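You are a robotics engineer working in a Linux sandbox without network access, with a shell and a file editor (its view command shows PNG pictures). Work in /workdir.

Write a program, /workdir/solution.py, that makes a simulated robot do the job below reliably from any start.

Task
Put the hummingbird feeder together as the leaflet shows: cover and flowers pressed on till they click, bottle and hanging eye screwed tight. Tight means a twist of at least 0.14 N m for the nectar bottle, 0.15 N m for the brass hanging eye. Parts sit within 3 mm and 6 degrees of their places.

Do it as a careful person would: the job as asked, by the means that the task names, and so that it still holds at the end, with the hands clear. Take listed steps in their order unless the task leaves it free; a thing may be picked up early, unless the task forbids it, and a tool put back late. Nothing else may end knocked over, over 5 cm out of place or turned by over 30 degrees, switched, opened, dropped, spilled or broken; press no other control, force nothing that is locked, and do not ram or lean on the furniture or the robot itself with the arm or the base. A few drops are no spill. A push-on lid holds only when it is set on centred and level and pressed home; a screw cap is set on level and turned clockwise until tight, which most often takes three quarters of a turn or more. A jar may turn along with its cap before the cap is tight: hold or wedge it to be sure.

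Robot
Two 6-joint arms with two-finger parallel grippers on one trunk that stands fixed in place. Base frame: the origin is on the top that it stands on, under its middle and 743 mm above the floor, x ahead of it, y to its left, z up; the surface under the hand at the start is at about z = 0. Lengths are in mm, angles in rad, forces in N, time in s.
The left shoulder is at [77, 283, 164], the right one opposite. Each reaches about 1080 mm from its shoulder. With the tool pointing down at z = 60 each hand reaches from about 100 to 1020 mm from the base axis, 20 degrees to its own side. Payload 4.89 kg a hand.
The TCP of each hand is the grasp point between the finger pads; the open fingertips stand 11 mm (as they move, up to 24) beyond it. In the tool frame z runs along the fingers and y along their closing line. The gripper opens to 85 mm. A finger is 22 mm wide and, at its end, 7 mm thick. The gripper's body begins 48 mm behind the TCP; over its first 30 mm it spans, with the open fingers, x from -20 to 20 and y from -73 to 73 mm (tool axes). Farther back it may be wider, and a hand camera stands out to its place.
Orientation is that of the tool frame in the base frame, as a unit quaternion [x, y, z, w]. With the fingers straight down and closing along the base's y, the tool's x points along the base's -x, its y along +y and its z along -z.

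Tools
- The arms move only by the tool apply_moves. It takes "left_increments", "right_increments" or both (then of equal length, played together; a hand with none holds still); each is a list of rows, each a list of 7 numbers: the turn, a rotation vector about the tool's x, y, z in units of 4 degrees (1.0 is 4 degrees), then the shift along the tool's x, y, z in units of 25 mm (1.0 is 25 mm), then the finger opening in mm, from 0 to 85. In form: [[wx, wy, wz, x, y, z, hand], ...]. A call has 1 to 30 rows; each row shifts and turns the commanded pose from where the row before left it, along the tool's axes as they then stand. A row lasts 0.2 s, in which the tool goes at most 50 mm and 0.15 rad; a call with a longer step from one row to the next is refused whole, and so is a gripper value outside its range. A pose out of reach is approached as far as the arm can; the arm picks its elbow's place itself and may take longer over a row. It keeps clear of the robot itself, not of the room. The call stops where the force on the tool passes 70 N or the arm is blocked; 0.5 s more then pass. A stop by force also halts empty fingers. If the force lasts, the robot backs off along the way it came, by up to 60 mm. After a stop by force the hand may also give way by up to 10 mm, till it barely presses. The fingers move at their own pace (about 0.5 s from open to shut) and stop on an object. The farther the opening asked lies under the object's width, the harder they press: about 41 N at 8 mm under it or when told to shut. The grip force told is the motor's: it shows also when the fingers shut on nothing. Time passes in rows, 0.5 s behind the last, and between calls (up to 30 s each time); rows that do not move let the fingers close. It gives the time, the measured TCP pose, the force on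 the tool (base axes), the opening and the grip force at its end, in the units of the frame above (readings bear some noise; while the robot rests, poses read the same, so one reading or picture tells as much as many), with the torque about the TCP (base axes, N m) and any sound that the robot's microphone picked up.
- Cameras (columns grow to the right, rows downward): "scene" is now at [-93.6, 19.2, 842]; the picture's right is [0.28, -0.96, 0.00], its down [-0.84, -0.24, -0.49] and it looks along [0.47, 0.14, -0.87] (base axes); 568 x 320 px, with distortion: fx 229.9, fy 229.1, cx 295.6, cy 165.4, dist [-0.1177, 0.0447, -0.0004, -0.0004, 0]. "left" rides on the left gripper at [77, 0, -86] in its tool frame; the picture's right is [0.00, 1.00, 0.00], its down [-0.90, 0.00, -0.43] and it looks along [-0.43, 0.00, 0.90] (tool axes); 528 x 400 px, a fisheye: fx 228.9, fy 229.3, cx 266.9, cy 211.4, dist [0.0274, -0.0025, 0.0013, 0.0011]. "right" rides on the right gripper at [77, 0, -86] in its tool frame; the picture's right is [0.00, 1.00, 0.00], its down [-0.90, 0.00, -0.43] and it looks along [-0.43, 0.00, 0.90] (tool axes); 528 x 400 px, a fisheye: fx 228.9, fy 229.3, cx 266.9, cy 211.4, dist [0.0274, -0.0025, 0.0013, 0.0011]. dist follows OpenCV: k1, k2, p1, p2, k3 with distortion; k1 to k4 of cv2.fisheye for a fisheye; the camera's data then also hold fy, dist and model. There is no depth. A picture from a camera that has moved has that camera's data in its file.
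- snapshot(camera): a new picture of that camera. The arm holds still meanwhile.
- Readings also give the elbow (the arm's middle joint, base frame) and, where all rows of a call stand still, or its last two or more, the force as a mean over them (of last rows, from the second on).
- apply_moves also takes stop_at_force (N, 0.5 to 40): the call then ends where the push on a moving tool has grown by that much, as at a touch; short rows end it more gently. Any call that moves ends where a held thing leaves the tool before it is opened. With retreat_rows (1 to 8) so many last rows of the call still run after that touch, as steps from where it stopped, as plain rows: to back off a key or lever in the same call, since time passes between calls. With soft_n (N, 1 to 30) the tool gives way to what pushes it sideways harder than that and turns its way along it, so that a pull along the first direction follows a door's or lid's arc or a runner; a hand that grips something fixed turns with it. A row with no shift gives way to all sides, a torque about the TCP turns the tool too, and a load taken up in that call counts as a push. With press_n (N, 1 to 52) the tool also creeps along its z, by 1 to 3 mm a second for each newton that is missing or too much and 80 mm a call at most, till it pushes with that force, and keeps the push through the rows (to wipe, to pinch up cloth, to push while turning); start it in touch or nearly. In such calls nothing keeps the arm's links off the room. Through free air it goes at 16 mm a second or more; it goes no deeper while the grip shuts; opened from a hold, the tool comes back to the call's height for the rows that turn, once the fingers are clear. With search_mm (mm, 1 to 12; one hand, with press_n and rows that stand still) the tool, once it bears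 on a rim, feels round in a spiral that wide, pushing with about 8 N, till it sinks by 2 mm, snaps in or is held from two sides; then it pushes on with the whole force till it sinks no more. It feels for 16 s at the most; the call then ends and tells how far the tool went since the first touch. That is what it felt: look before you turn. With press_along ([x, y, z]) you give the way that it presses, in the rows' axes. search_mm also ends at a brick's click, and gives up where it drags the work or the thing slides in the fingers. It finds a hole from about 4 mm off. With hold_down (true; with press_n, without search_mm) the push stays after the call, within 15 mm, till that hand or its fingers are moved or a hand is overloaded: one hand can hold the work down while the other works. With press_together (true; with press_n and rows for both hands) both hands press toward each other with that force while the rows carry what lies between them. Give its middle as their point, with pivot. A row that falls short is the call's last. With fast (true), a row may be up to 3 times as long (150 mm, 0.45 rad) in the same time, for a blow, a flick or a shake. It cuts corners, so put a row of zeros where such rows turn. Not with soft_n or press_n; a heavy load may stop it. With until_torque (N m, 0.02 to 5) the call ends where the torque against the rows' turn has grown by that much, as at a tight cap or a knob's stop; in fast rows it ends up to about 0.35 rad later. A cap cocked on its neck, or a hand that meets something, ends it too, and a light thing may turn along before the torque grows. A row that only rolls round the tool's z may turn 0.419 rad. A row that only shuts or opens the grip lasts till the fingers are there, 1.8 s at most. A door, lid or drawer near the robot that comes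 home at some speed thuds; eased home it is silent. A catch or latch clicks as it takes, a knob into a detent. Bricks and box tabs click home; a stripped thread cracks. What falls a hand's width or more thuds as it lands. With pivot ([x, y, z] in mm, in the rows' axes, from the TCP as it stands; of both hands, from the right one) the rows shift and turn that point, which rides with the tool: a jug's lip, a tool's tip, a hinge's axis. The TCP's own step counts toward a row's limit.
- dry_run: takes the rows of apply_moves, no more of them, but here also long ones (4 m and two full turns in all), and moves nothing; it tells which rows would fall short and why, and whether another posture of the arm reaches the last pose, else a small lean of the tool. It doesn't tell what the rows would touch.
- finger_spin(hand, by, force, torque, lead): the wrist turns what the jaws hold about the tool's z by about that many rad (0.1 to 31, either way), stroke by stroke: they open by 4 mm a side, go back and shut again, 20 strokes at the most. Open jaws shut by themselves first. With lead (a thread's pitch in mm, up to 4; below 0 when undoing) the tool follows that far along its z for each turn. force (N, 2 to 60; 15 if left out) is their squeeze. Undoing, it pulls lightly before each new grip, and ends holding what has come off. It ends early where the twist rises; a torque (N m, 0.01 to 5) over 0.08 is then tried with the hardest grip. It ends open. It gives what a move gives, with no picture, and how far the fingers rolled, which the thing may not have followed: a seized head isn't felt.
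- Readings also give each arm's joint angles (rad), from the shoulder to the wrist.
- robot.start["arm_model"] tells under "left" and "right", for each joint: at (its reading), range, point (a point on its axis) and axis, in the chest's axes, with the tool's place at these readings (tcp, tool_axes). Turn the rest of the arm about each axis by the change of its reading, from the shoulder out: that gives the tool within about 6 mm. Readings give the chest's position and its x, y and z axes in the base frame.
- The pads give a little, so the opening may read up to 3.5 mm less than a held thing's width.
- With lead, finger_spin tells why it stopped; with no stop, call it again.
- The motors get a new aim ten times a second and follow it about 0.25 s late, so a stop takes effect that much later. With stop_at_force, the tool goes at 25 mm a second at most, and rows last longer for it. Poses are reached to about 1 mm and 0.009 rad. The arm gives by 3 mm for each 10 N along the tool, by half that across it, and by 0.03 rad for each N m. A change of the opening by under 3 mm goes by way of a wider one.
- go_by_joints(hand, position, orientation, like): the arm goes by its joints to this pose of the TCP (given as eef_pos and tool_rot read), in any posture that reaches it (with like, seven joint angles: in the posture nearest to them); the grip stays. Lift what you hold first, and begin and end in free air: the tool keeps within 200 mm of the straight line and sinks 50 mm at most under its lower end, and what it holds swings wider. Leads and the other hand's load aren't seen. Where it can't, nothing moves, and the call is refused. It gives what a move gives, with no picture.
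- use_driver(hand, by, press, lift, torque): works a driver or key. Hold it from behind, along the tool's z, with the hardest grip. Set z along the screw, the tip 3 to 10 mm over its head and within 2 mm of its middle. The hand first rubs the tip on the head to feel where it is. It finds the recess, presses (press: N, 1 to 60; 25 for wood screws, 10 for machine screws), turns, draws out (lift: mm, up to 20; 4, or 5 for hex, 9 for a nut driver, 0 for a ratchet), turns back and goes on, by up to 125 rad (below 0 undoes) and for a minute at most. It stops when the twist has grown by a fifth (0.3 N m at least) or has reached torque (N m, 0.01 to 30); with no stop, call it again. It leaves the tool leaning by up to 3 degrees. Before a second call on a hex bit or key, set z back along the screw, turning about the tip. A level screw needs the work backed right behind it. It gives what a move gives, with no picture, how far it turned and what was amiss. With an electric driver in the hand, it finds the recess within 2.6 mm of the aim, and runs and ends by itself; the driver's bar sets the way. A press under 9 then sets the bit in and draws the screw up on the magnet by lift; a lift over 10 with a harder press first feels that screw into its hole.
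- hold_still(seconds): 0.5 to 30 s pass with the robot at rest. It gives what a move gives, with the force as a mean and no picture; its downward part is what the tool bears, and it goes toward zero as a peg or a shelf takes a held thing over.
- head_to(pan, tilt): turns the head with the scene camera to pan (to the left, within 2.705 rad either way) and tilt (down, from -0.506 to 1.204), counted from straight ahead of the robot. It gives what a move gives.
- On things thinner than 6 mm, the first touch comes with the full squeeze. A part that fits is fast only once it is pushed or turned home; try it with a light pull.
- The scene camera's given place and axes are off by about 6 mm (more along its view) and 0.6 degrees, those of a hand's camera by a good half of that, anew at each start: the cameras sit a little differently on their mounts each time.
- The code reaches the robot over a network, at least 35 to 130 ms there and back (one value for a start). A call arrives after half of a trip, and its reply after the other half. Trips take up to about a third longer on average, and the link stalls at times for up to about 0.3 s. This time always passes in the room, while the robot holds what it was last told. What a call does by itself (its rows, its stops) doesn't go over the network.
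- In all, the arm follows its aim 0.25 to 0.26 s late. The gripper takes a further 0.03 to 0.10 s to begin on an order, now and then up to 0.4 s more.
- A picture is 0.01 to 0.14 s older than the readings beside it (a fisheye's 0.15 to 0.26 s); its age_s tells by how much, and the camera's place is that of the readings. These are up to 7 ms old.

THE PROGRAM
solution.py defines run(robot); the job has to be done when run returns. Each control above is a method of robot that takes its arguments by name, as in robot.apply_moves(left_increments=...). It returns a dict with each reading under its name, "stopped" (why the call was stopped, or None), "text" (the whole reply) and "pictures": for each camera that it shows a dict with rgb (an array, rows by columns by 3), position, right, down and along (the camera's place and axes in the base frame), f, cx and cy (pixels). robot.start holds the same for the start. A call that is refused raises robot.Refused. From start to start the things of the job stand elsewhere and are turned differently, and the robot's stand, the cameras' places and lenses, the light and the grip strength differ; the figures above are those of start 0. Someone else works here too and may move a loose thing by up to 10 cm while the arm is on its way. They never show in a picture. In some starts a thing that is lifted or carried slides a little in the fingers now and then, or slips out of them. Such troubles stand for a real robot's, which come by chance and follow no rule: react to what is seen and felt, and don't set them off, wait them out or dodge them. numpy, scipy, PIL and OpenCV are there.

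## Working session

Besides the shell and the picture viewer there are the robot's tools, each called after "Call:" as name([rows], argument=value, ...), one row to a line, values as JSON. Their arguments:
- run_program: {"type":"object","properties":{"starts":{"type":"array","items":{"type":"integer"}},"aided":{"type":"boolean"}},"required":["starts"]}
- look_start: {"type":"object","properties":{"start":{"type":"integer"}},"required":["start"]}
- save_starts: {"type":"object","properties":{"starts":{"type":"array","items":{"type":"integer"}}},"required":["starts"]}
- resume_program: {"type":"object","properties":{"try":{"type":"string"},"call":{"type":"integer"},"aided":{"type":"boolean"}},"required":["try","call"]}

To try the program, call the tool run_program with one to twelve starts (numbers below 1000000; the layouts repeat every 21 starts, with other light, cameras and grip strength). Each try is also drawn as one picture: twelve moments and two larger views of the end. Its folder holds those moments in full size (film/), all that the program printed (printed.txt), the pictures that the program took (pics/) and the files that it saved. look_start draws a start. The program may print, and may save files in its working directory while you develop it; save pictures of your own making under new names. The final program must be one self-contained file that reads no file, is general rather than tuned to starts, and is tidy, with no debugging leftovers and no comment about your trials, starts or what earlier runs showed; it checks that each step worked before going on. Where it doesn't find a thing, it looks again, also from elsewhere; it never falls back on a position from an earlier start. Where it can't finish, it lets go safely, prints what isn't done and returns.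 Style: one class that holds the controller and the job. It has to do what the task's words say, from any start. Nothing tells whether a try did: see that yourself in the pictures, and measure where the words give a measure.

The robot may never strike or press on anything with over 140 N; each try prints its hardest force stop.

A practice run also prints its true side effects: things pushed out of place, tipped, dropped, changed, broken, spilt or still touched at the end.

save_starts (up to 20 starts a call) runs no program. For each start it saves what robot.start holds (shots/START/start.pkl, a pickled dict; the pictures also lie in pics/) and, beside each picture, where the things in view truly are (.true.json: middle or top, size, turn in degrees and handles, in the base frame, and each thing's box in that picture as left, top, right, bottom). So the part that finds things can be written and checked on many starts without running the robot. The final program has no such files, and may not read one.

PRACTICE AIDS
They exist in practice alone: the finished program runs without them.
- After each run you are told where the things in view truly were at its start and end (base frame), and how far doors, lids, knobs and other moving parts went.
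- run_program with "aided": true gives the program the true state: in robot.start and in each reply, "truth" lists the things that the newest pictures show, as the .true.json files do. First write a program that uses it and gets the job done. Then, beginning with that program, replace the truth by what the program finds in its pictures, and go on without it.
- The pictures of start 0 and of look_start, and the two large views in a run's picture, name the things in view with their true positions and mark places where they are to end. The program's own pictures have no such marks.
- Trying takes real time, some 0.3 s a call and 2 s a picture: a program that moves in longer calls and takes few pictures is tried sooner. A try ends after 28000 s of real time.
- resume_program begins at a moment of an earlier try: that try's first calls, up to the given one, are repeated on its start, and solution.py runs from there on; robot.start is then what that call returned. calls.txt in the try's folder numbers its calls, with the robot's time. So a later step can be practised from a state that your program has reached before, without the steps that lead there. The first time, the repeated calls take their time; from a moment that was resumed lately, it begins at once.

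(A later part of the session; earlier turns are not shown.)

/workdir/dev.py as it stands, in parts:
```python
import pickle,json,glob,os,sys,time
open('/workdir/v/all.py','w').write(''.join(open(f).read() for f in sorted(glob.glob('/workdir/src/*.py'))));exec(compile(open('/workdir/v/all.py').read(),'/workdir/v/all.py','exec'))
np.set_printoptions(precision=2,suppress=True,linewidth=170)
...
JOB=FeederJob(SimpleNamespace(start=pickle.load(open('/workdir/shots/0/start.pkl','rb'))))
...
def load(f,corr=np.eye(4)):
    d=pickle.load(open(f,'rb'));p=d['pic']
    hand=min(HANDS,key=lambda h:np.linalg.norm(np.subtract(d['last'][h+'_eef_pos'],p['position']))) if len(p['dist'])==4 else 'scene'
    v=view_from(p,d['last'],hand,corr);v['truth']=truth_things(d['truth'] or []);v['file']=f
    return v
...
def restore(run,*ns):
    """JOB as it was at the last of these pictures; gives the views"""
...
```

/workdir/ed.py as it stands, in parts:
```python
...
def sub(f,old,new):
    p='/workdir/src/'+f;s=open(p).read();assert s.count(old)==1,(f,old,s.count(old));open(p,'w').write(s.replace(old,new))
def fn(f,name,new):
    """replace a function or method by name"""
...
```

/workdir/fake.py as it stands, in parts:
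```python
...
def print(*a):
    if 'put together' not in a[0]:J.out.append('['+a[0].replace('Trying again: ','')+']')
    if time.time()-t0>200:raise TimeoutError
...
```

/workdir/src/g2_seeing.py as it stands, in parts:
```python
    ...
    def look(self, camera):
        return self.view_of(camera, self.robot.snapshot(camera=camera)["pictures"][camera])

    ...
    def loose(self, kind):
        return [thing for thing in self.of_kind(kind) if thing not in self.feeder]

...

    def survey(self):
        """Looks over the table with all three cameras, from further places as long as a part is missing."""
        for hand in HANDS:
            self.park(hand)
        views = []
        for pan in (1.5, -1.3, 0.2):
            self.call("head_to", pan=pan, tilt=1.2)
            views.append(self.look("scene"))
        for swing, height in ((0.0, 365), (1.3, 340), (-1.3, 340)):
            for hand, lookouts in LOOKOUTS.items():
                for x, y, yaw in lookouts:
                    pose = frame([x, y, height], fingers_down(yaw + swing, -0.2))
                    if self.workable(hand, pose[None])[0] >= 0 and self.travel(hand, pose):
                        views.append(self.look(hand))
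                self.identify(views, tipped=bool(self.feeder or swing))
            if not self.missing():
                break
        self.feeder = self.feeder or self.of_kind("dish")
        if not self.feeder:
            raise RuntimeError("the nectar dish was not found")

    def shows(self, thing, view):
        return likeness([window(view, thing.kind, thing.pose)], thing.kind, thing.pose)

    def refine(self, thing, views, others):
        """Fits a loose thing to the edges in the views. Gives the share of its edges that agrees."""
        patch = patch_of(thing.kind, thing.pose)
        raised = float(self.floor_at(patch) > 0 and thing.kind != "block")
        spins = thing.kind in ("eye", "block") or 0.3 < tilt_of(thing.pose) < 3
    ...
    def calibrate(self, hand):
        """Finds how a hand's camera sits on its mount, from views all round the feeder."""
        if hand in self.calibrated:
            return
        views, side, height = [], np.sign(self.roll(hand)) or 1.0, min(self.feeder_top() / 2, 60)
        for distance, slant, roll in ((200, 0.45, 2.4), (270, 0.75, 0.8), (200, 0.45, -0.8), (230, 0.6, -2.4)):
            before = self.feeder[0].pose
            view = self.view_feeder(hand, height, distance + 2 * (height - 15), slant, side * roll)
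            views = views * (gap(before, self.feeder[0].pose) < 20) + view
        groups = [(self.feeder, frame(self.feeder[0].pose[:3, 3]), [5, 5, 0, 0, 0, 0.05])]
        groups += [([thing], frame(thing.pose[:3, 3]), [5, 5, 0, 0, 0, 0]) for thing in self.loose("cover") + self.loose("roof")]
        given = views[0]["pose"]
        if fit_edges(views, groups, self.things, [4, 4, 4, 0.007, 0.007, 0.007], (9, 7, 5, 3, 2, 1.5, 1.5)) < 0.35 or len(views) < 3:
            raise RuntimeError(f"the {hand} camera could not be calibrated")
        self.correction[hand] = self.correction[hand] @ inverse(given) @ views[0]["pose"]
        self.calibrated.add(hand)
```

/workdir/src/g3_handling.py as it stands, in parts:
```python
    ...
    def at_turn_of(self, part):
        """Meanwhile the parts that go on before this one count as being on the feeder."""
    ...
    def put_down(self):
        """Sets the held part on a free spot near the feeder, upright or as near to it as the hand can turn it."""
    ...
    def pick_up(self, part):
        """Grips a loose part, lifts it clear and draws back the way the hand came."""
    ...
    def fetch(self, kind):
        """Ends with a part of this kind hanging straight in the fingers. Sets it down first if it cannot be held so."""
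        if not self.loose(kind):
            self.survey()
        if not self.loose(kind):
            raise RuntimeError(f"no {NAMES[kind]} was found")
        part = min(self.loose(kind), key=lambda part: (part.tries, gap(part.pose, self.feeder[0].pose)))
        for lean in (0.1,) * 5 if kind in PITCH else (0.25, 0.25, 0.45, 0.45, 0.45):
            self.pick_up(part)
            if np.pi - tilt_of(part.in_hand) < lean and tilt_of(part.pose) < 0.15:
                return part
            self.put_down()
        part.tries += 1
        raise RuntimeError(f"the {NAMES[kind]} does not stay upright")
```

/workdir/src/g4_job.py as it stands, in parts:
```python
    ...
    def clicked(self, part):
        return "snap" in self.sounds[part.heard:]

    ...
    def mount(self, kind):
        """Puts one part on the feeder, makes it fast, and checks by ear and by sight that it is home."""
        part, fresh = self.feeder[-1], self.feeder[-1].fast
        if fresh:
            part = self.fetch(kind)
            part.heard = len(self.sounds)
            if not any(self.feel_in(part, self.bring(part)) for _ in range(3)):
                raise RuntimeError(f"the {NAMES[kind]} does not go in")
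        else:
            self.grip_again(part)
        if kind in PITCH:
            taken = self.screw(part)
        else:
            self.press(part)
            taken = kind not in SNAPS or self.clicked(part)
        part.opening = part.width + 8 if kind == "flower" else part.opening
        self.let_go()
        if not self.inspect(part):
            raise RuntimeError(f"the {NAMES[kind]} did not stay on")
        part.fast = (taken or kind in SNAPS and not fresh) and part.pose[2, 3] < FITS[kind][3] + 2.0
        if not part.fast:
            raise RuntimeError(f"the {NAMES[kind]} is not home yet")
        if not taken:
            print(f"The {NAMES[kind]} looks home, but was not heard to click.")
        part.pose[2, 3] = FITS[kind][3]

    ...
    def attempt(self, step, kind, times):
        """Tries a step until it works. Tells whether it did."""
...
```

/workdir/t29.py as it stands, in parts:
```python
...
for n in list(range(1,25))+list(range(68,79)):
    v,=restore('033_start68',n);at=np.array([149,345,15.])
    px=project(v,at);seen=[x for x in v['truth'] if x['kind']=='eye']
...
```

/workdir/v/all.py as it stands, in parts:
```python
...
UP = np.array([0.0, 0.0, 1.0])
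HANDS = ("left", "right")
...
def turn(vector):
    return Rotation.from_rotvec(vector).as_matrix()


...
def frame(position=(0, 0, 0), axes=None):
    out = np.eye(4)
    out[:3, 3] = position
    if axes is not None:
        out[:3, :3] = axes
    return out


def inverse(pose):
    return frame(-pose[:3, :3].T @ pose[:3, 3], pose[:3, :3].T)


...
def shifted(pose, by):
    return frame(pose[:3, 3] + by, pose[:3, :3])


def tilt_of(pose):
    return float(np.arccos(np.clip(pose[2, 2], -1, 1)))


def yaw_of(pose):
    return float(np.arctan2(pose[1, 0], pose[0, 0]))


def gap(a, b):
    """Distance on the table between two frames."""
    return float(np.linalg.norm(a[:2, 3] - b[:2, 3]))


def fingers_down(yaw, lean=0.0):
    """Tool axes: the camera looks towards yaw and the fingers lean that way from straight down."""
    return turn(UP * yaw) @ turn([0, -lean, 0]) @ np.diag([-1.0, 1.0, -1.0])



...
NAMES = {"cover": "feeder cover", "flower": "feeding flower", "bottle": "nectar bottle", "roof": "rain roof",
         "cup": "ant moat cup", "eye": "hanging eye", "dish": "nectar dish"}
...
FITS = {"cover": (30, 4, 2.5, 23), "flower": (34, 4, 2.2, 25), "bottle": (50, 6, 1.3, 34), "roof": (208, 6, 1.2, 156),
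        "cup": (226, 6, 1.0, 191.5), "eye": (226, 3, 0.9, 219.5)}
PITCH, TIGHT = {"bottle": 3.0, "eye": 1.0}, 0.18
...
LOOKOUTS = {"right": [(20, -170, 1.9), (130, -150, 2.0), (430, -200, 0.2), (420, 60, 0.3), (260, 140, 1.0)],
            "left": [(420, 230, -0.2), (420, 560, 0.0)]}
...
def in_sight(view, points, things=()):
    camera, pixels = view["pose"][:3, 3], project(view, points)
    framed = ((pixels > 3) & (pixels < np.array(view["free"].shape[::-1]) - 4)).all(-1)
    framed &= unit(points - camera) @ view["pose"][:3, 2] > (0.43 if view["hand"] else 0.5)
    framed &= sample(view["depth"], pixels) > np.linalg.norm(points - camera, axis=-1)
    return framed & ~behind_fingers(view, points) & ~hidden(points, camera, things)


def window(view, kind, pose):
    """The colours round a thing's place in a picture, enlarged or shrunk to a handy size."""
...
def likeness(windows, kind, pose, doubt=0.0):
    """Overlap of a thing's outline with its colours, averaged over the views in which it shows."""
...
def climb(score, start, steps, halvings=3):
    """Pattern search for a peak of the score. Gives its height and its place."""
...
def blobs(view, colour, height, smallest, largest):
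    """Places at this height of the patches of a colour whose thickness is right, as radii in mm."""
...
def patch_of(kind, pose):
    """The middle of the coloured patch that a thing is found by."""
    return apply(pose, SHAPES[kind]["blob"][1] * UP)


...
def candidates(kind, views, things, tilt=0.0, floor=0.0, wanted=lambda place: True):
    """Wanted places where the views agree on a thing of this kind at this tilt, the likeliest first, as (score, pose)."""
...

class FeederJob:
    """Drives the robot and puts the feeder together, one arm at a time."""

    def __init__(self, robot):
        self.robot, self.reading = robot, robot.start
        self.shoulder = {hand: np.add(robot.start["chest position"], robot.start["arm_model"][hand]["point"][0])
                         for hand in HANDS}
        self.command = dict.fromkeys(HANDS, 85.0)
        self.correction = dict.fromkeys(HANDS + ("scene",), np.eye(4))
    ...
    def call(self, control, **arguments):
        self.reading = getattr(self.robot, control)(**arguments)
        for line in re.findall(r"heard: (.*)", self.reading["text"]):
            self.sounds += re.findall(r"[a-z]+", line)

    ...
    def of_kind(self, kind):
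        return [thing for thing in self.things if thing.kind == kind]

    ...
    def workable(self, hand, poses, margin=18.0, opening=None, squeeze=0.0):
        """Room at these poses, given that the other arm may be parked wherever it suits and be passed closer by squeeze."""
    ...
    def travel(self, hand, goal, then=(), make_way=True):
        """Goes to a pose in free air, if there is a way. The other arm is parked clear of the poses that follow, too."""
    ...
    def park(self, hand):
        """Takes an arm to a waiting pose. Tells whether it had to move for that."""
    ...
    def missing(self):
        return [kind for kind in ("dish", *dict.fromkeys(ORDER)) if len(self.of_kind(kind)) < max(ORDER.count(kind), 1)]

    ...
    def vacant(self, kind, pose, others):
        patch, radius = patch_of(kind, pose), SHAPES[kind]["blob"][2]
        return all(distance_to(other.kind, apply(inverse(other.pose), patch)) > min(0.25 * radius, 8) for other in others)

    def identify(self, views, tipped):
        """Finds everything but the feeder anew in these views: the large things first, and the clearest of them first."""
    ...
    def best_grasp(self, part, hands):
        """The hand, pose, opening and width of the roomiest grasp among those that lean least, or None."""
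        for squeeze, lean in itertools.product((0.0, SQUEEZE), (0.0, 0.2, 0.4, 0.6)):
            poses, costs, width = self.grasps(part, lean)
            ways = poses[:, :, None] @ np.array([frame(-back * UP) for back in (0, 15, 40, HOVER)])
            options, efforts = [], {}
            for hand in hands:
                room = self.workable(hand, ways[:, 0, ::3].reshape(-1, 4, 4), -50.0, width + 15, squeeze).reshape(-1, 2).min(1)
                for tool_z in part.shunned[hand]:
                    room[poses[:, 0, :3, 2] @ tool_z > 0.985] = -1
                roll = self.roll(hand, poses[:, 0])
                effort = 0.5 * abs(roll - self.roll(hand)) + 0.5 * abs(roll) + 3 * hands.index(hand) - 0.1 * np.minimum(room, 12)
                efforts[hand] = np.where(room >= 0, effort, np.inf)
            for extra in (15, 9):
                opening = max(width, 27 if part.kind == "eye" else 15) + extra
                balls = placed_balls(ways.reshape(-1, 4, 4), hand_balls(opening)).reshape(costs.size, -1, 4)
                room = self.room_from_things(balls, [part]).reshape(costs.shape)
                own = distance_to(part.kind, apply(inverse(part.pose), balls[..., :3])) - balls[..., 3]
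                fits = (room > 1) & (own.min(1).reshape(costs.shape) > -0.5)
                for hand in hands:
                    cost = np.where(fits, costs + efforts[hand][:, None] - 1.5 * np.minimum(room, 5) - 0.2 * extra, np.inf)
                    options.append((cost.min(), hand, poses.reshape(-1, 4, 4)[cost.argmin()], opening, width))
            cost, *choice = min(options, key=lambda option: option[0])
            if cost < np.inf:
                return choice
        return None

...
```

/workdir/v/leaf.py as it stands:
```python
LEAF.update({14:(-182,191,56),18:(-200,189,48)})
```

View /workdir/v/a.png

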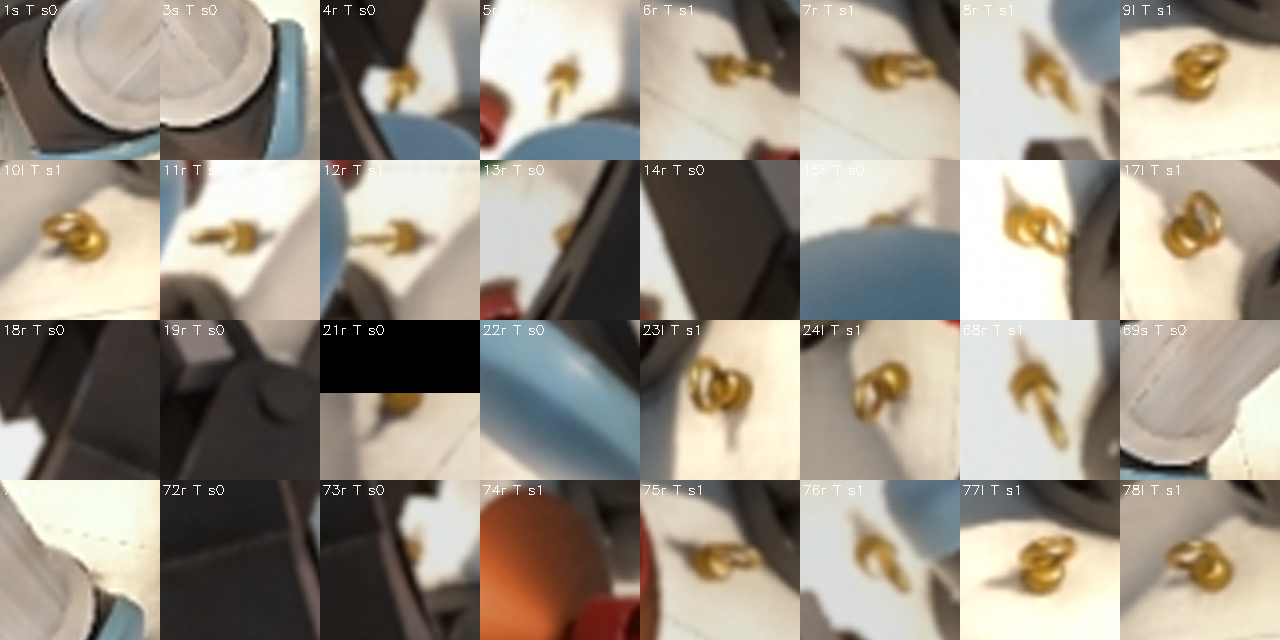

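```bash
cd /workdir && cat > t30.py <<'E'
from dev import *
V=restore('033_start68',*range(1,11));JOB.things=[];JOB.feeder=[]
t=time.time();JOB.identify(V,False);print(time.time()-t,JOB.missing())
big=[x for x in JOB.things if x.kind in('dish','cover','roof','block','leaflet')]
for k in('eye','flower'):
  for s,p in candidates(k,V,big):print(k,round(s,2),p[:3,3].round(),np.degrees(yaw_of(p)).round(),JOB.vacant(k,p,big))
P=frame([149,345,0],turn(UP*np.radians(-86)))
for n,v in enumerate(V,1):
    if in_sight(v,patch_of('eye',P)[None],big)[0]:
        w=window(v,'eye',P);b=blobs(v,'brass',10,2.5,17);d=np.linalg.norm(b[:,:2]-[149,345],axis=1)
        best=climb(lambda q:likeness([w],'eye',shifted(P,[*q,0])),[0,0],[3,3])
        print(n,f"like{likeness([w],'eye',P):.2f} best{best[0]:.2f}",best[1].round(1),f"w{w['weight']:.2f} max{w['any'].max():.2f} seed{d.min():.0f} of {len(b)}")
E
python3 t30.py
```

```text
15.373507022857666 ['flower']
eye 0.38 [142. 344.   0.] -79.0 True
eye 0.24 [185. -79.   0.] 107.0 True
eye 0.22 [ 226. -151.    0.] 95.0 True
eye 0.21 [ 411. -117.    0.] 81.0 True
eye 0.2 [ 341. -184.    0.] 106.0 True
flower 0.39 [183. -77.   0.] 90.0 True
flower 0.35 [ 222. -151.    0.] 90.0 True
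flower 0.34 [ 408. -116.    0.] 90.0 True
flower 0.3 [145. 345.   0.] 90.0 True
flower 0.28 [ 345. -184.    0.] 90.0 True
5 like0.28 best0.32 [-1.1  8.2] w0.42 max1.00 seed4 of 7
6 like-0.04 best0.48 [-15.   10.5] w0.40 max1.00 seed13 of 9
7 like0.15 best0.44 [-12.    7.1] w0.52 max1.00 seed9 of 10
8 like0.25 best0.41 [-7.5  2.2] w0.58 max1.00 seed7 of 7
9 like0.33 best0.56 [-6.4 -1.9] w0.59 max1.00 seed11 of 9
10 like0.44 best0.55 [-4.5 -3. ] w0.56 max1.00 seed4 of 11
```

```bash
cd /workdir && cat src/c_camera.py | sed -n 1,82p; cat > t31.py <<'E'
from dev import *
import inspect
V=restore('033_start68',80);eye=JOB.of_kind('eye')[0]
src=open('v/all.py').read()
for leans in('(0.0, 0.2, 0.4, 0.6)','(0.8,)','(1.0,)'):
    g={};exec(src.replace('(0.0, 0.2, 0.4, 0.6)',leans),g);J=g['FeederJob'].__new__(g['FeederJob']);J.__dict__.update(JOB.__dict__)
    c=J.best_grasp(eye,HANDS);print(leans,c and (c[0],c[1][:3,2].round(2)))
E
python3 t31.py
```

```text
# ---------------------------------------------------------------- cameras

def nudge(step):
    """The frame of a small shift and turn."""
    return frame(step[:3], turn(step[3:]))


def project(view, points, pose=None):
    """Pixels of points given in the base frame, for the view's own camera pose or another."""
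    local = apply(inverse(view["pose"] if pose is None else pose), points)
    k, radius = view["dist"], np.hypot(local[..., 0], local[..., 1]) + 1e-9
    angle = np.arctan2(radius, local[..., 2])
    if view["hand"]:
        scaled = angle * (1 + k[0] * angle ** 2 + k[1] * angle ** 4 + k[2] * angle ** 6 + k[3] * angle ** 8)
    else:
        flat = np.tan(np.minimum(angle, 1.1))
        scaled = flat * (1 + k[0] * flat ** 2 + k[1] * flat ** 4)
    return local[..., :2] * (scaled / radius)[..., None] * view["focal"] + view["centre"]


def rays(view, pixels):
    """Directions in the base frame along which these pixels look."""
    offset = (np.asarray(pixels, float) - view["centre"]) / view["focal"]
    radius = np.linalg.norm(offset, axis=-1) + 1e-9
    angles = np.linspace(0, 1.7 if view["hand"] else 1.1, 400)
    fan = project(view, np.stack([np.sin(angles), 0 * angles, np.cos(angles)], -1), np.eye(4))
    angle = np.interp(radius, (fan[:, 0] - view["centre"][0]) / view["focal"][0], angles)
    return np.concatenate([offset * (np.sin(angle) / radius)[..., None], np.cos(angle)[..., None]], -1) @ view["pose"][:3, :3].T


def at_height(view, pixels, height):
    direction = rays(view, pixels)
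    return view["pose"][:3, 3] + direction * ((height - view["pose"][2, 3]) / np.minimum(direction[..., 2:], -1e-3))


def sample(image, pixels):
    grid = np.asarray(pixels, np.float32).reshape(-1, pixels.shape[-2], 2)
    return cv2.remap(image, grid, None, cv2.INTER_LINEAR).reshape(pixels.shape[:-1] + image.shape[2:])


def behind_fingers(view, points):
    """Which points the gripper hides from its own camera."""
    hidden = np.zeros(points.shape[:-1], bool)
    if not view["hand"]:
        return hidden
    half, tip = view["opening"] / 2, fingertip(view["opening"])
    boxes = [([-11.5, half + 0.5, tip - 40], [11.5, half + 9, tip + 1]), ([-14, half, tip - 62], [14, half + 14, tip - 33]),
             ([-20, half - 2, -75], [20, half + 28, tip - 55]), ([-20, 0, -110], [20, 60, -54])]
    start = apply(inverse(view["tool"]), view["pose"][:3, 3])
    span = apply(inverse(view["tool"]), points) - start + 1e-9
    for (low, high), side in itertools.product(boxes, ([1, 1, 1], [1, -1, 1])):
        a, b = (np.multiply(low, side) - start) / span, (np.multiply(high, side) - start) / span
        enter, leave = np.minimum(a, b).max(-1), np.maximum(a, b).min(-1)
        hidden |= (enter < leave) & (enter < 1) & (leave > 0)
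    return hidden


def make_view(picture, correction, robot, hand=None, tool=None, opening=None):
    """A picture with its camera, the pixels that the fingers leave free, and how far away the robot's balls cover them."""
    axes = Rotation.from_matrix(np.array([picture[key] for key in ("right", "down", "along")], float).T).as_matrix()
    view = dict(pose=frame(picture["position"], axes) @ correction, rgb=np.asarray(picture["rgb"], np.float32),
                focal=np.array([picture["f"], picture["fy"]]), centre=np.array([picture["cx"], picture["cy"]]),
                dist=picture["dist"], hand=hand, tool=tool, opening=opening)
    rows, columns = view["rgb"].shape[:2]
    camera = view["pose"][:3, 3]
    direction = rays(view, np.stack(np.meshgrid(np.arange(0, columns, 4), np.arange(0, rows, 4)), -1) + 1.5)
    free = ~behind_fingers(view, camera + 1000 * direction) & (direction @ axes[:, 2] > (0.42 if hand else 0.5))
    distance = np.linalg.norm(robot[:, :3] - camera, axis=1)
    covers = direction @ (robot[:, :3] - camera).T > np.sqrt(np.maximum(distance ** 2 - robot[:, 3] ** 2, 0))
    depth = np.where(covers, distance, 5000.0).min(-1)
    ground = camera[:2] - direction[..., :2] * camera[2] / np.minimum(direction[..., 2:], -1e-3)
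    view["table"] = free & (depth > 4000) & (abs(ground - [300, 120]) < [240, 400]).all(-1)
    for key, coarse in (("free", free), ("depth", depth)):
        view[key] = cv2.resize(coarse.astype(np.float32), (columns, rows), interpolation=cv2.INTER_NEAREST)
    return view


def uncovered(view, pixels, distance):
    """How free of the robot these pixels are, for things at this distance."""
    return sample(view["free"], pixels) * (sample(view["depth"], pixels) > distance)
(0.0, 0.2, 0.4, 0.6) None
(0.8,) None
(1.0,) None
```

```bash
cd /workdir && cat > /tmp/p.py <<'E'
exec(open('/workdir/ed.py').read())
sub('c_camera.py','''    view = dict(pose=frame(picture["position"], axes) @ correction, rgb=np.asarray(picture["rgb"], np.float32),
''','''    given = frame(picture["position"], axes)
    view = dict(given=given, pose=given @ correction, rgb=np.asarray(picture["rgb"], np.float32),
''')
fn('g2_seeing.py','survey','''
    def survey(self):
        """Looks over the table with all three cameras, from further places as long as a part is missing."""
        for hand in HANDS:
            self.park(hand)
        views = []
        for pan in (1.5, -1.3, 0.2):
            self.call("head_to", pan=pan, tilt=1.2)
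            views.append(self.look("scene"))
        for swing, height in ((0.0, 365), (1.3, 340), (-1.3, 340)):
            tipped = bool(self.feeder or swing)
            for hand, lookouts in LOOKOUTS.items():
                for x, y, yaw in lookouts:
                    pose = frame([x, y, height], fingers_down(yaw + swing, -0.2))
                    if self.workable(hand, pose[None])[0] >= 0 and self.travel(hand, pose):
                        views.append(self.look(hand))
                self.identify(views, tipped)
            self.feeder = self.feeder or self.of_kind("dish")
            for hand in LOOKOUTS if self.feeder else ():
                if hand not in self.calibrated and (hand == "right" or self.missing()) and self.attempt(self.calibrate, hand, 1):
                    for view in views:
                        view["pose"] = view["given"] @ self.correction[view["hand"] or "scene"]
                    self.identify(views, tipped)
            if not self.missing():
                break
        if not self.feeder:
            raise RuntimeError("the nectar dish was not found")
''')
sub('g2_seeing.py','''        given = views[0]["pose"]
''','')
sub('g2_seeing.py','''self.correction[hand] = self.correction[hand] @ inverse(given) @ views[0]["pose"]''','''self.correction[hand] = inverse(views[0]["given"]) @ views[0]["pose"]''')
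fn('g3_handling.py','set_out','''
    def next_part(self, kind):
        """The loose part of this kind that is to be taken next. Searches the table if none is known."""
        if not self.loose(kind):
            self.survey()
        if not self.loose(kind):
            raise RuntimeError(f"no {NAMES[kind]} was found")
        return min(self.loose(kind), key=lambda part: (part.tries, gap(part.pose, self.feeder[0].pose)))

    def set_out(self, kind):
        """Moves a part to a handy spot if it will be hard to get at once the feeder stands tall."""
        part = self.next_part(kind)
        with self.at_turn_of(part):
            choice = self.best_grasp(part, HANDS)
        if not choice or np.pi - tilt_of(choice[1]) > (0.1 if kind in PITCH else 0.25):
            self.pick_up(part)
            self.put_down()
''')
sub('g3_handling.py','''        if not self.loose(kind):
            self.survey()
        if not self.loose(kind):
            raise RuntimeError(f"no {NAMES[kind]} was found")
        part = min(self.loose(kind), key=lambda part: (part.tries, gap(part.pose, self.feeder[0].pose)))
''','''        part = self.next_part(kind)
''')
sub('g4_job.py','''part.pose[2, 3] < FITS[kind][3] + 2.0''','''part.pose[2, 3] < FITS[kind][3] + 2.0 + self.clicked(part)''')
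E
python3 /tmp/p.py; sed -n '/def calibrate/,$p' src/g2_seeing.py; cat > t30.py <<'E'
from dev import *
C=pickle.load(open('runs/033_start68/029.pkl','rb'))['corrs']
V=restore('033_start68',*range(1,11));JOB.things=[];JOB.feeder=[]
for v in V:v['pose']=v['given']@C[v['hand'] or 'scene']
t=time.time();JOB.identify(V,False);print(time.time()-t,JOB.missing())
big=[x for x in JOB.things if x.kind in('dish','cover','roof','block','leaflet')]
for k in('eye','flower'):
  for s,p in candidates(k,V,big):print(k,round(s,2),p[:3,3].round(),np.degrees(yaw_of(p)).round(),JOB.vacant(k,p,big))
E
python3 t30.py
```

```text
    def calibrate(self, hand):
        """Finds how a hand's camera sits on its mount, from views all round the feeder."""
        if hand in self.calibrated:
            return
        views, side, height = [], np.sign(self.roll(hand)) or 1.0, min(self.feeder_top() / 2, 60)
        for distance, slant, roll in ((200, 0.45, 2.4), (270, 0.75, 0.8), (200, 0.45, -0.8), (230, 0.6, -2.4)):
            before = self.feeder[0].pose
            view = self.view_feeder(hand, height, distance + 2 * (height - 15), slant, side * roll)
            views = views * (gap(before, self.feeder[0].pose) < 20) + view
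        groups = [(self.feeder, frame(self.feeder[0].pose[:3, 3]), [5, 5, 0, 0, 0, 0.05])]
        groups += [([thing], frame(thing.pose[:3, 3]), [5, 5, 0, 0, 0, 0]) for thing in self.loose("cover") + self.loose("roof")]
        if fit_edges(views, groups, self.things, [4, 4, 4, 0.007, 0.007, 0.007], (9, 7, 5, 3, 2, 1.5, 1.5)) < 0.35 or len(views) < 3:
            raise RuntimeError(f"the {hand} camera could not be calibrated")
        self.correction[hand] = inverse(views[0]["given"]) @ views[0]["pose"]
        self.calibrated.add(hand)
16.003443002700806 []
eye 0.42 [144. 344.   0.] 101.0 True
eye 0.31 [188. -75.   0.] 163.0 True
eye 0.3 [ 228. -149.    0.] 96.0 True
eye 0.26 [ 412. -115.    0.] 166.0 True
eye 0.24 [ 341. -180.    0.] 163.0 True
flower 0.59 [188. -76.   0.] 90.0 True
flower 0.56 [ 228. -149.    0.] 90.0 True
flower 0.54 [ 411. -115.    0.] 90.0 True
flower 0.5 [ 340. -181.    0.] 90.0 True
flower 0.27 [147. 342.   0.] 90.0 True
```

```bash
cd /workdir && cat build.sh && cat x2.py && cat sm.sh && wc -l src/* && nproc
```

```text
#!/bin/bash
# build.sh [tail.py]: solution.py from src (+ a development tail)
cd /workdir; cat src/*.py > solution.py; for t in "$@"; do cat $t >> solution.py; done


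import pickle,time,traceback
np.set_printoptions(precision=1,suppress=True,linewidth=200)
SAVE=True;CAP=1500;MAXTROUBLE=7
def f1(v): return '('+' '.join(f'{x:.1f}' for x in np.ravel(v))+')'
class Stop(Exception):pass
LOG=open('log.txt','w');_print=print;TROUBLE=[]
def print(*a):
    _print(*a);_print(*a,file=LOG,flush=True);TROUBLE.append(a)
    if len(TROUBLE)>MAXTROUBLE:raise Stop()
class Dev(FeederJob):
    n=0;truth=[];calls=0;t0=time.time()
    def log(self,*a): _print(f"{self.reading['t']:.0f}s r{time.time()-self.t0:.0f} c{self.calls} p{self.n}",*a,file=LOG,flush=True)
    def call(self,control,**kw):
        self.calls+=1
        if self.reading['t']>CAP or time.time()-self.t0>2300:raise Stop()
        super().call(control,**kw)
        h=re.findall(r"heard: (.*)", self.reading["text"])
        if h:self.log('HEARD',h)
        for l in self.reading['text'].split('\n'):
            if re.search('leant|short|slid|touch|brush',l) and 'as much as' not in l:self.log('NOTE',l[:160])
        if self.reading['stopped'] and 'as much as' not in self.reading['stopped'] and 'until_torque' not in kw:self.log('STOP',self.reading['stopped'][:150])
    def look(self,c):
        self.calls+=1
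        r=self.robot.snapshot(camera=c);self.n+=1;self.truth=r.get('truth') or []
        v=self.view_of(c,r['pictures'][c]);v['n']=self.n
        if SAVE:pickle.dump({'pic':r['pictures'][c],'last':{k:v for k,v in self.reading.items() if k!='pictures'},'truth':self.truth,'corr':self.correction[c],'hand':c,'corrs':dict(self.correction),'cal':set(self.calibrated),
          'things':[(t.kind,t.pose,t in self.feeder,t is self.held) for t in self.things],'in_hand':self.held.in_hand if self.held else None},open(f'{self.n:03d}.pkl','wb'))
        return v
    def err(self,t):
        T=[x for x in self.truth if x['name'].endswith(t.kind)]
        if not T:return ''
        m=t.pose[:3,3] if t.kind=='leaflet' else middle_of(t.kind,t.pose);x=min(T,key=lambda x:np.linalg.norm(m-x['centre']))
        return f"err{f1(m-x['centre'])} t{x['tilt']}"+(f" dyaw{np.degrees(wrap(yaw_of(t.pose)-np.radians(x['yaw']),np.pi/2)):.0f}" if t.kind in('cover','dish','eye') else '')
    def survey(self):
        super().survey();self.log('SURVEY',self.missing(),' '.join(f"{t.kind[:3]}({t.pose[0,3]:.0f},{t.pose[1,3]:.0f}"+(f" y{np.degrees(yaw_of(t.pose)):.0f})" if t.kind=='leaflet' else ')') for t in self.things))
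    def recognise(self,part,views,reach=150.):
        b=part.pose;r=super().recognise(part,views,reach)
        self.log(' rec',part.kind,len(views),r,f1(part.pose[:3,3]),f'tilt{np.degrees(tilt_of(part.pose)):.0f} moved{gap(b,part.pose):.1f}',self.err(part));return r
    def fit_feeder(self,views):
        b=self.feeder[0].pose;r=super().fit_feeder(views)
        self.log(' feeder',r,f1(self.feeder[0].pose[:2,3]),f'moved{gap(b,self.feeder[0].pose):.1f}',self.err(self.feeder[:2][-1]),*[f'rod{f1(apply(t.pose,192*UP)[:2])}' for t in self.feeder if t.kind=='bottle']);return r
    def in_reach(self,hand,poses):
        self.calls+=1;r=self.robot.dry_run(**self.rows(hand,self.tool(hand),poses))['text']
        if 'fall short' in r:self.log('DRY',r[:250])
        return 'fall short' not in r
    def calibrate(self,hand):
        if hand not in self.calibrated:
            super().calibrate(hand);C=self.correction[hand];self.log('CAL',hand,f1(C[:3,3]),f1(np.degrees(turn_vector(C[:3,:3]))*10),self.err(self.feeder[0]))
    def grip(self,part,hand,grasp,opening,width):
        self.grips=getattr(self,'grips',0)+1
        if self.grips>24:raise Stop()
        super().grip(part,hand,grasp,opening,width)
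        self.log('GRIP',part.kind,hand,f'w{self.width(hand)} lean{np.degrees(np.pi-tilt_of(grasp)):.0f} roll{self.roll(hand):.1f}',f1(apply(part.in_hand,part.grip)))
    def fit_held(self,view):
        p=self.held;b=p.in_hand;r=super().fit_held(view)
        self.log(' held',p.kind,'shift',f1(apply(p.in_hand,p.grip)-apply(b,p.grip)),'deg',f1(np.degrees(turn_vector(p.in_hand[:3,:3]@b[:3,:3].T))),self.err(p));return r
    def lower(self,pose,force,step):
        r=super().lower(pose,force,step);h=self.held.hand
        self.log('  low',f'f{force}',f1(r[:3,3]),'stop' if self.reading['stopped'] else '',f1(self.reading[h+'_wrist_force']));return r
    def feel_in(self,part,seat):
        self.log('FEEL',part.kind,f1(seat[:3,3]));return super().feel_in(part,seat)
    def twist(self,part,angle,step,press,**kw):
        r=super().twist(part,angle,step,press,**kw)
        self.log('  tw',f'{angle:.2f} roll{self.roll(part.hand):.2f} T{r:.2f}',f1(part.pose[:3,3]),f1(self.reading[part.hand+'_wrist_force']),'stop' if self.reading['stopped'] else '');return r
    def wind_back(self,part):
        super().wind_back(part);self.log('  wb',f'w{part.width} roll{self.roll(part.hand):.2f}',f1(self.carried()[:3,3]),f1(self.reading[part.hand+'_wrist_force']),f"T{self.reading[part.hand+'_ft_torque'][2]:.2f}")
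    def put_down(self):
        p=self.held;super().put_down();self.log('PUT',p.kind,f1(p.pose[:3,3]),f'tilt{np.degrees(tilt_of(p.pose)):.0f}')
    def inspect(self,part):
        r=super().inspect(part);self.log('INSPECT',part.kind,r,f'{part.pose[2,3]-FITS[part.kind][3]:.1f}',self.err(part),[(x['name'].split()[-1],x['yaw']) for x in self.truth if x['name'].split()[-1] in('dish','cover')]);return r
def run(robot):
    try:Dev(robot).run()
    except Stop:_print('capped')
    except Exception:_print(traceback.format_exc()[-1500:])
#!/bin/bash
# sm.sh NNN: compact summary of the dev logs of a run_program call
for d in /workdir/runs/$1*; do echo "== $d"; python3 - $d <<'P'
import sys,re
out=[];taps=0;T=[]
for l in open(sys.argv[1]+'/log.txt'):
    l=l.rstrip();m=re.match(r'(\d+)s r\d+ c\d+ p(\d+) +(.*)',l)
    if not m:out.append('  !! '+l);continue
    t,p,s=m.groups();w=s.split()
    if w[0]=='low':taps+=1
    elif w[0]=='tw' and w[1]=='0.08':T.append(w[3][2:]+'/'+re.findall(r'([-\d.]+)\)',s)[-1])
    elif w[0]=='GRIP':out.append(f'{t}s p{p} {w[1]} {w[2][0]} {w[3]} {w[4]}');taps=0
    elif w[0]=='held':out[-1]+=' held'+re.sub(r'held \w+ shift ','',s).replace(' deg ','')
    elif w[0]=='PUT':out[-1]+=' '+s
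    elif w[0]=='HEARD':out[-1]+=' '+w[1]
    elif w[0]=='INSPECT':out[-1]+=f' lows{taps} {" ".join(T)} -> {w[2]} {w[3]} @{t}';T=[]
    elif w[0] in('NOTE','STOP','DRY'):out.append(f'  {t}s p{p} '+s[:130])
    elif w[0]=='SURVEY':out.append(f'{t}s p{p} '+s[:s.index(']')+1])
    elif w[0]=='CAL':out.append(f'{t}s p{p} '+s)
    elif w[0] in('rec','feeder'):
        mv=float(re.search(r'moved([\d.]+)',s).group(1));e=re.search(r'err\((.*?)\)',s)
        if mv>15 or 'False' in s or (e and max(abs(float(x)) for x in e.group(1).split()[:2])>3.5):out.append(f'  {t}s p{p} '+s[:110])
print('\n'.join(out))
P
done
   79 src/a_head.py
  151 src/b_parts.py
   83 src/c_camera.py
  166 src/d_arm.py
  197 src/e_vision.py
   85 src/f_edges.py
  185 src/g1_motion.py
  191 src/g2_seeing.py
  263 src/g3_handling.py
  255 src/g4_job.py
 1655 total
2
```

```bash
cd /workdir && cat fake.py
```

```text
# kinematic stand-in: planning only.  fake.py starts...
exec(open('/workdir/dev.py').read())
import traceback
LEAF={5:(621,471,-92),13:(630,440,-92),14:(-140,170,45),15:(-199,92,54),18:(-150,120,45)}
exec(open('/workdir/v/leaf.py').read()) if os.path.exists('/workdir/v/leaf.py') else 0
def layout(s):
    th={}
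    for ss in (s%21,s%21+21):
      for f in glob.glob(f'/workdir/shots/{ss}/pics/*.true.json'):
        for t in json.load(open(f))['things']: th[(t['name'],tuple(np.round(np.array(t['centre'][:2])/12)))]=t
    out=[]
    for t in truth_things(th.values()):
        if t['tilt']>10:
            tl=min(SHAPES[t['kind']]['tipped'],key=lambda a:abs(a-np.radians(t['tilt'])));t['pose']=resting(t['kind'],t['centre'],tl,yaw_of(t['pose'])+1.7)
        if all(gap(p,t['pose'])>9 or k!=t['kind'] for k,p in out):out.append((t['kind'],t['pose']))
    if s%21==4 and 'block' not in dict(out):out.append(('block',frame([205,-165,0],turn(UP*-np.pi/2))))
    if 'leaflet' not in dict(out):x,y,a=LEAF[s%21];out.append(('leaflet',frame([x,y,0],turn(UP*np.radians(a)))))
    return out
class R:
    class Refused(Exception):pass
    def dry_run(self,**k):return {'text':'ok'}
class Fake(FeederJob):
    def __init__(self,s):
        r=R();r.start=pickle.load(open(f'/workdir/shots/{s%21}/start.pkl','rb'));super().__init__(r)
        self.T={h:FeederJob.tool(self,h) for h in HANDS};self.W=dict.fromkeys(HANDS,85.);self.L=layout(s);self.t=0;self.out=[];self.reading={'stopped':None};self.minroom=99;self.rng=np.random.default_rng(s);self.intrude=s>=42
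    def tool(self,h):return self.T[h]
    def width(self,h):return self.W[h]
    def call(self,c,**k):self.t+=1
    def play(self,h,poses,**o):
        self.T[h]=poses[-1];self.t+=.2*len(poses)+.6*(1+len(poses)//30);return False
    def fingers(self,h,o):self.W[h]=self.command[h]=o;self.t+=1
    def shut(self,h,w):self.W[h]=w;self.command[h]=0;self.t+=2
    def look(self,c):return dict(hand=c,tool=self.T.get(c))
    def identify(self,views,tipped):
        if not self.things:
            for k,p in self.L:self.add(k,p)
    def shows(self,*a):return 1
    def refine(self,*a):return 1
    def recognise(self,*a):return True
    def fit_feeder(self,v):return True
    def fit_held(self,v):return True
    def calibrate(self,hand):
        if hand in self.calibrated:return
        side,height=np.sign(self.roll(hand)) or 1.0,min(self.feeder_top()/2,60)
        for distance, slant, roll in ((200, 0.45, 2.4), (270, 0.75, 0.8), (200, 0.45, -0.8), (230, 0.6, -2.4)):self.view_feeder(hand,height,distance+2*(height-15),slant,side*roll)
        self.calibrated.add(hand)
    def grip(self,part,hand,grasp,*a):
        super().grip(part,hand,grasp,*a);l=np.degrees(np.pi-tilt_of(grasp));self.out.append(part.kind[:2]+hand[0].upper()+(f'{l:.0f}' if l>1 else ''))
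    def lower(self,pose,force,step):
        return super().lower(shifted(pose,5*UP),force,step)
    def put_down(self):
        p=self.held;super().put_down();tl=tilt_of(p.pose)
        if tl>.3:p.pose=resting(p.kind,patch_of(p.kind,p.pose),min(SHAPES[p.kind]['tipped'],key=lambda a:abs(a-tl)),np.arctan2(p.pose[1,2],p.pose[0,2]))
        self.out.append(f'>({p.pose[0,3]:.0f},{p.pose[1,3]:.0f})')
    def feel_in(self,part,seat):self.T[part.hand]=seat@inverse(part.in_hand);self.carried();self.t+=12;return True
    def press(self,part):self.sounds.append('snap')
    def screw(self,part):
        h=part.hand;rolls=np.linspace(-2.8,2.8,12);height,depth,width=TWIST_GRIPS[part.kind]
        pos=part.pose[:3,3]+(height-depth+fingertip(width))*UP
        P=poses_with_roll(self.shoulder[h],SIDE[h],np.tile(pos,(12,1)),np.tile(-UP,(12,1)),rolls)
        part.in_hand=inverse(P[0])@part.pose;self.T[h]=P[0]
        r=min(self.room_for_arm(h,P,hand_balls(42)).min(),self.room_from_other(h,P,self.T[OTHER[h]]).min())
        if r<0:self.out.append(f'!SCREWROOM{r:.0f}')
        self.t+=50 if part.kind=='bottle' else 100;return True
    def inspect(self,part):
        self.feeder.append(part);part.pose=min(self.seats(part.kind),key=lambda q:gap(q,part.pose)) if part.kind=='cover' else part.pose
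        self.view_feeder(part.hand,middle_of(part.kind,part.pose)[2],170+extent(part.kind)[1],0.8,self.roll(part.hand)/2);return True
    def mount(self,kind):
        if self.intrude and self.rng.random()<.35:
            t=self.loose(kind)[0] if self.rng.random()<.8 or len(self.feeder)>1 else self.feeder[0]
            for _ in range(50):
                q=shifted(t.pose,heading(self.rng.uniform(0,7))*self.rng.uniform(40,100));r=np.max(np.array(SHAPES[t.kind].get('bulk',SHAPES[t.kind]['profile']))[:,0])
                if min(distance_to(o.kind,apply(inverse(o.pose),q[:3,3]+12*UP)) for o in self.others(t))>r+8 and np.hypot(*q[:2,3])>r+55 and min(np.hypot(*(q[:3,3]-self.shoulder[h])[:2]) for h in HANDS)>r+85:
                    t.pose=q;self.out.append(f'~{t.kind[:2]}({q[0,3]:.0f},{q[1,3]:.0f})');break
        super().mount(kind)
_print=print
def print(*a):
    if 'put together' not in a[0]:J.out.append('['+a[0].replace('Trying again: ','')+']')
    if time.time()-t0>200:raise TimeoutError
if __name__=='__main__':
  for s in map(int,sys.argv[1:]):
    J=Fake(s);t0=time.time()
    try:J.run()
    except TimeoutError:J.out.append('TIMEOUT')
    except Exception:J.out.append(traceback.format_exc()[-600:])
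    _print(s,f't{J.t:.0f} cpu{time.time()-t0:.0f}',' '.join(J.out),flush=True)
```

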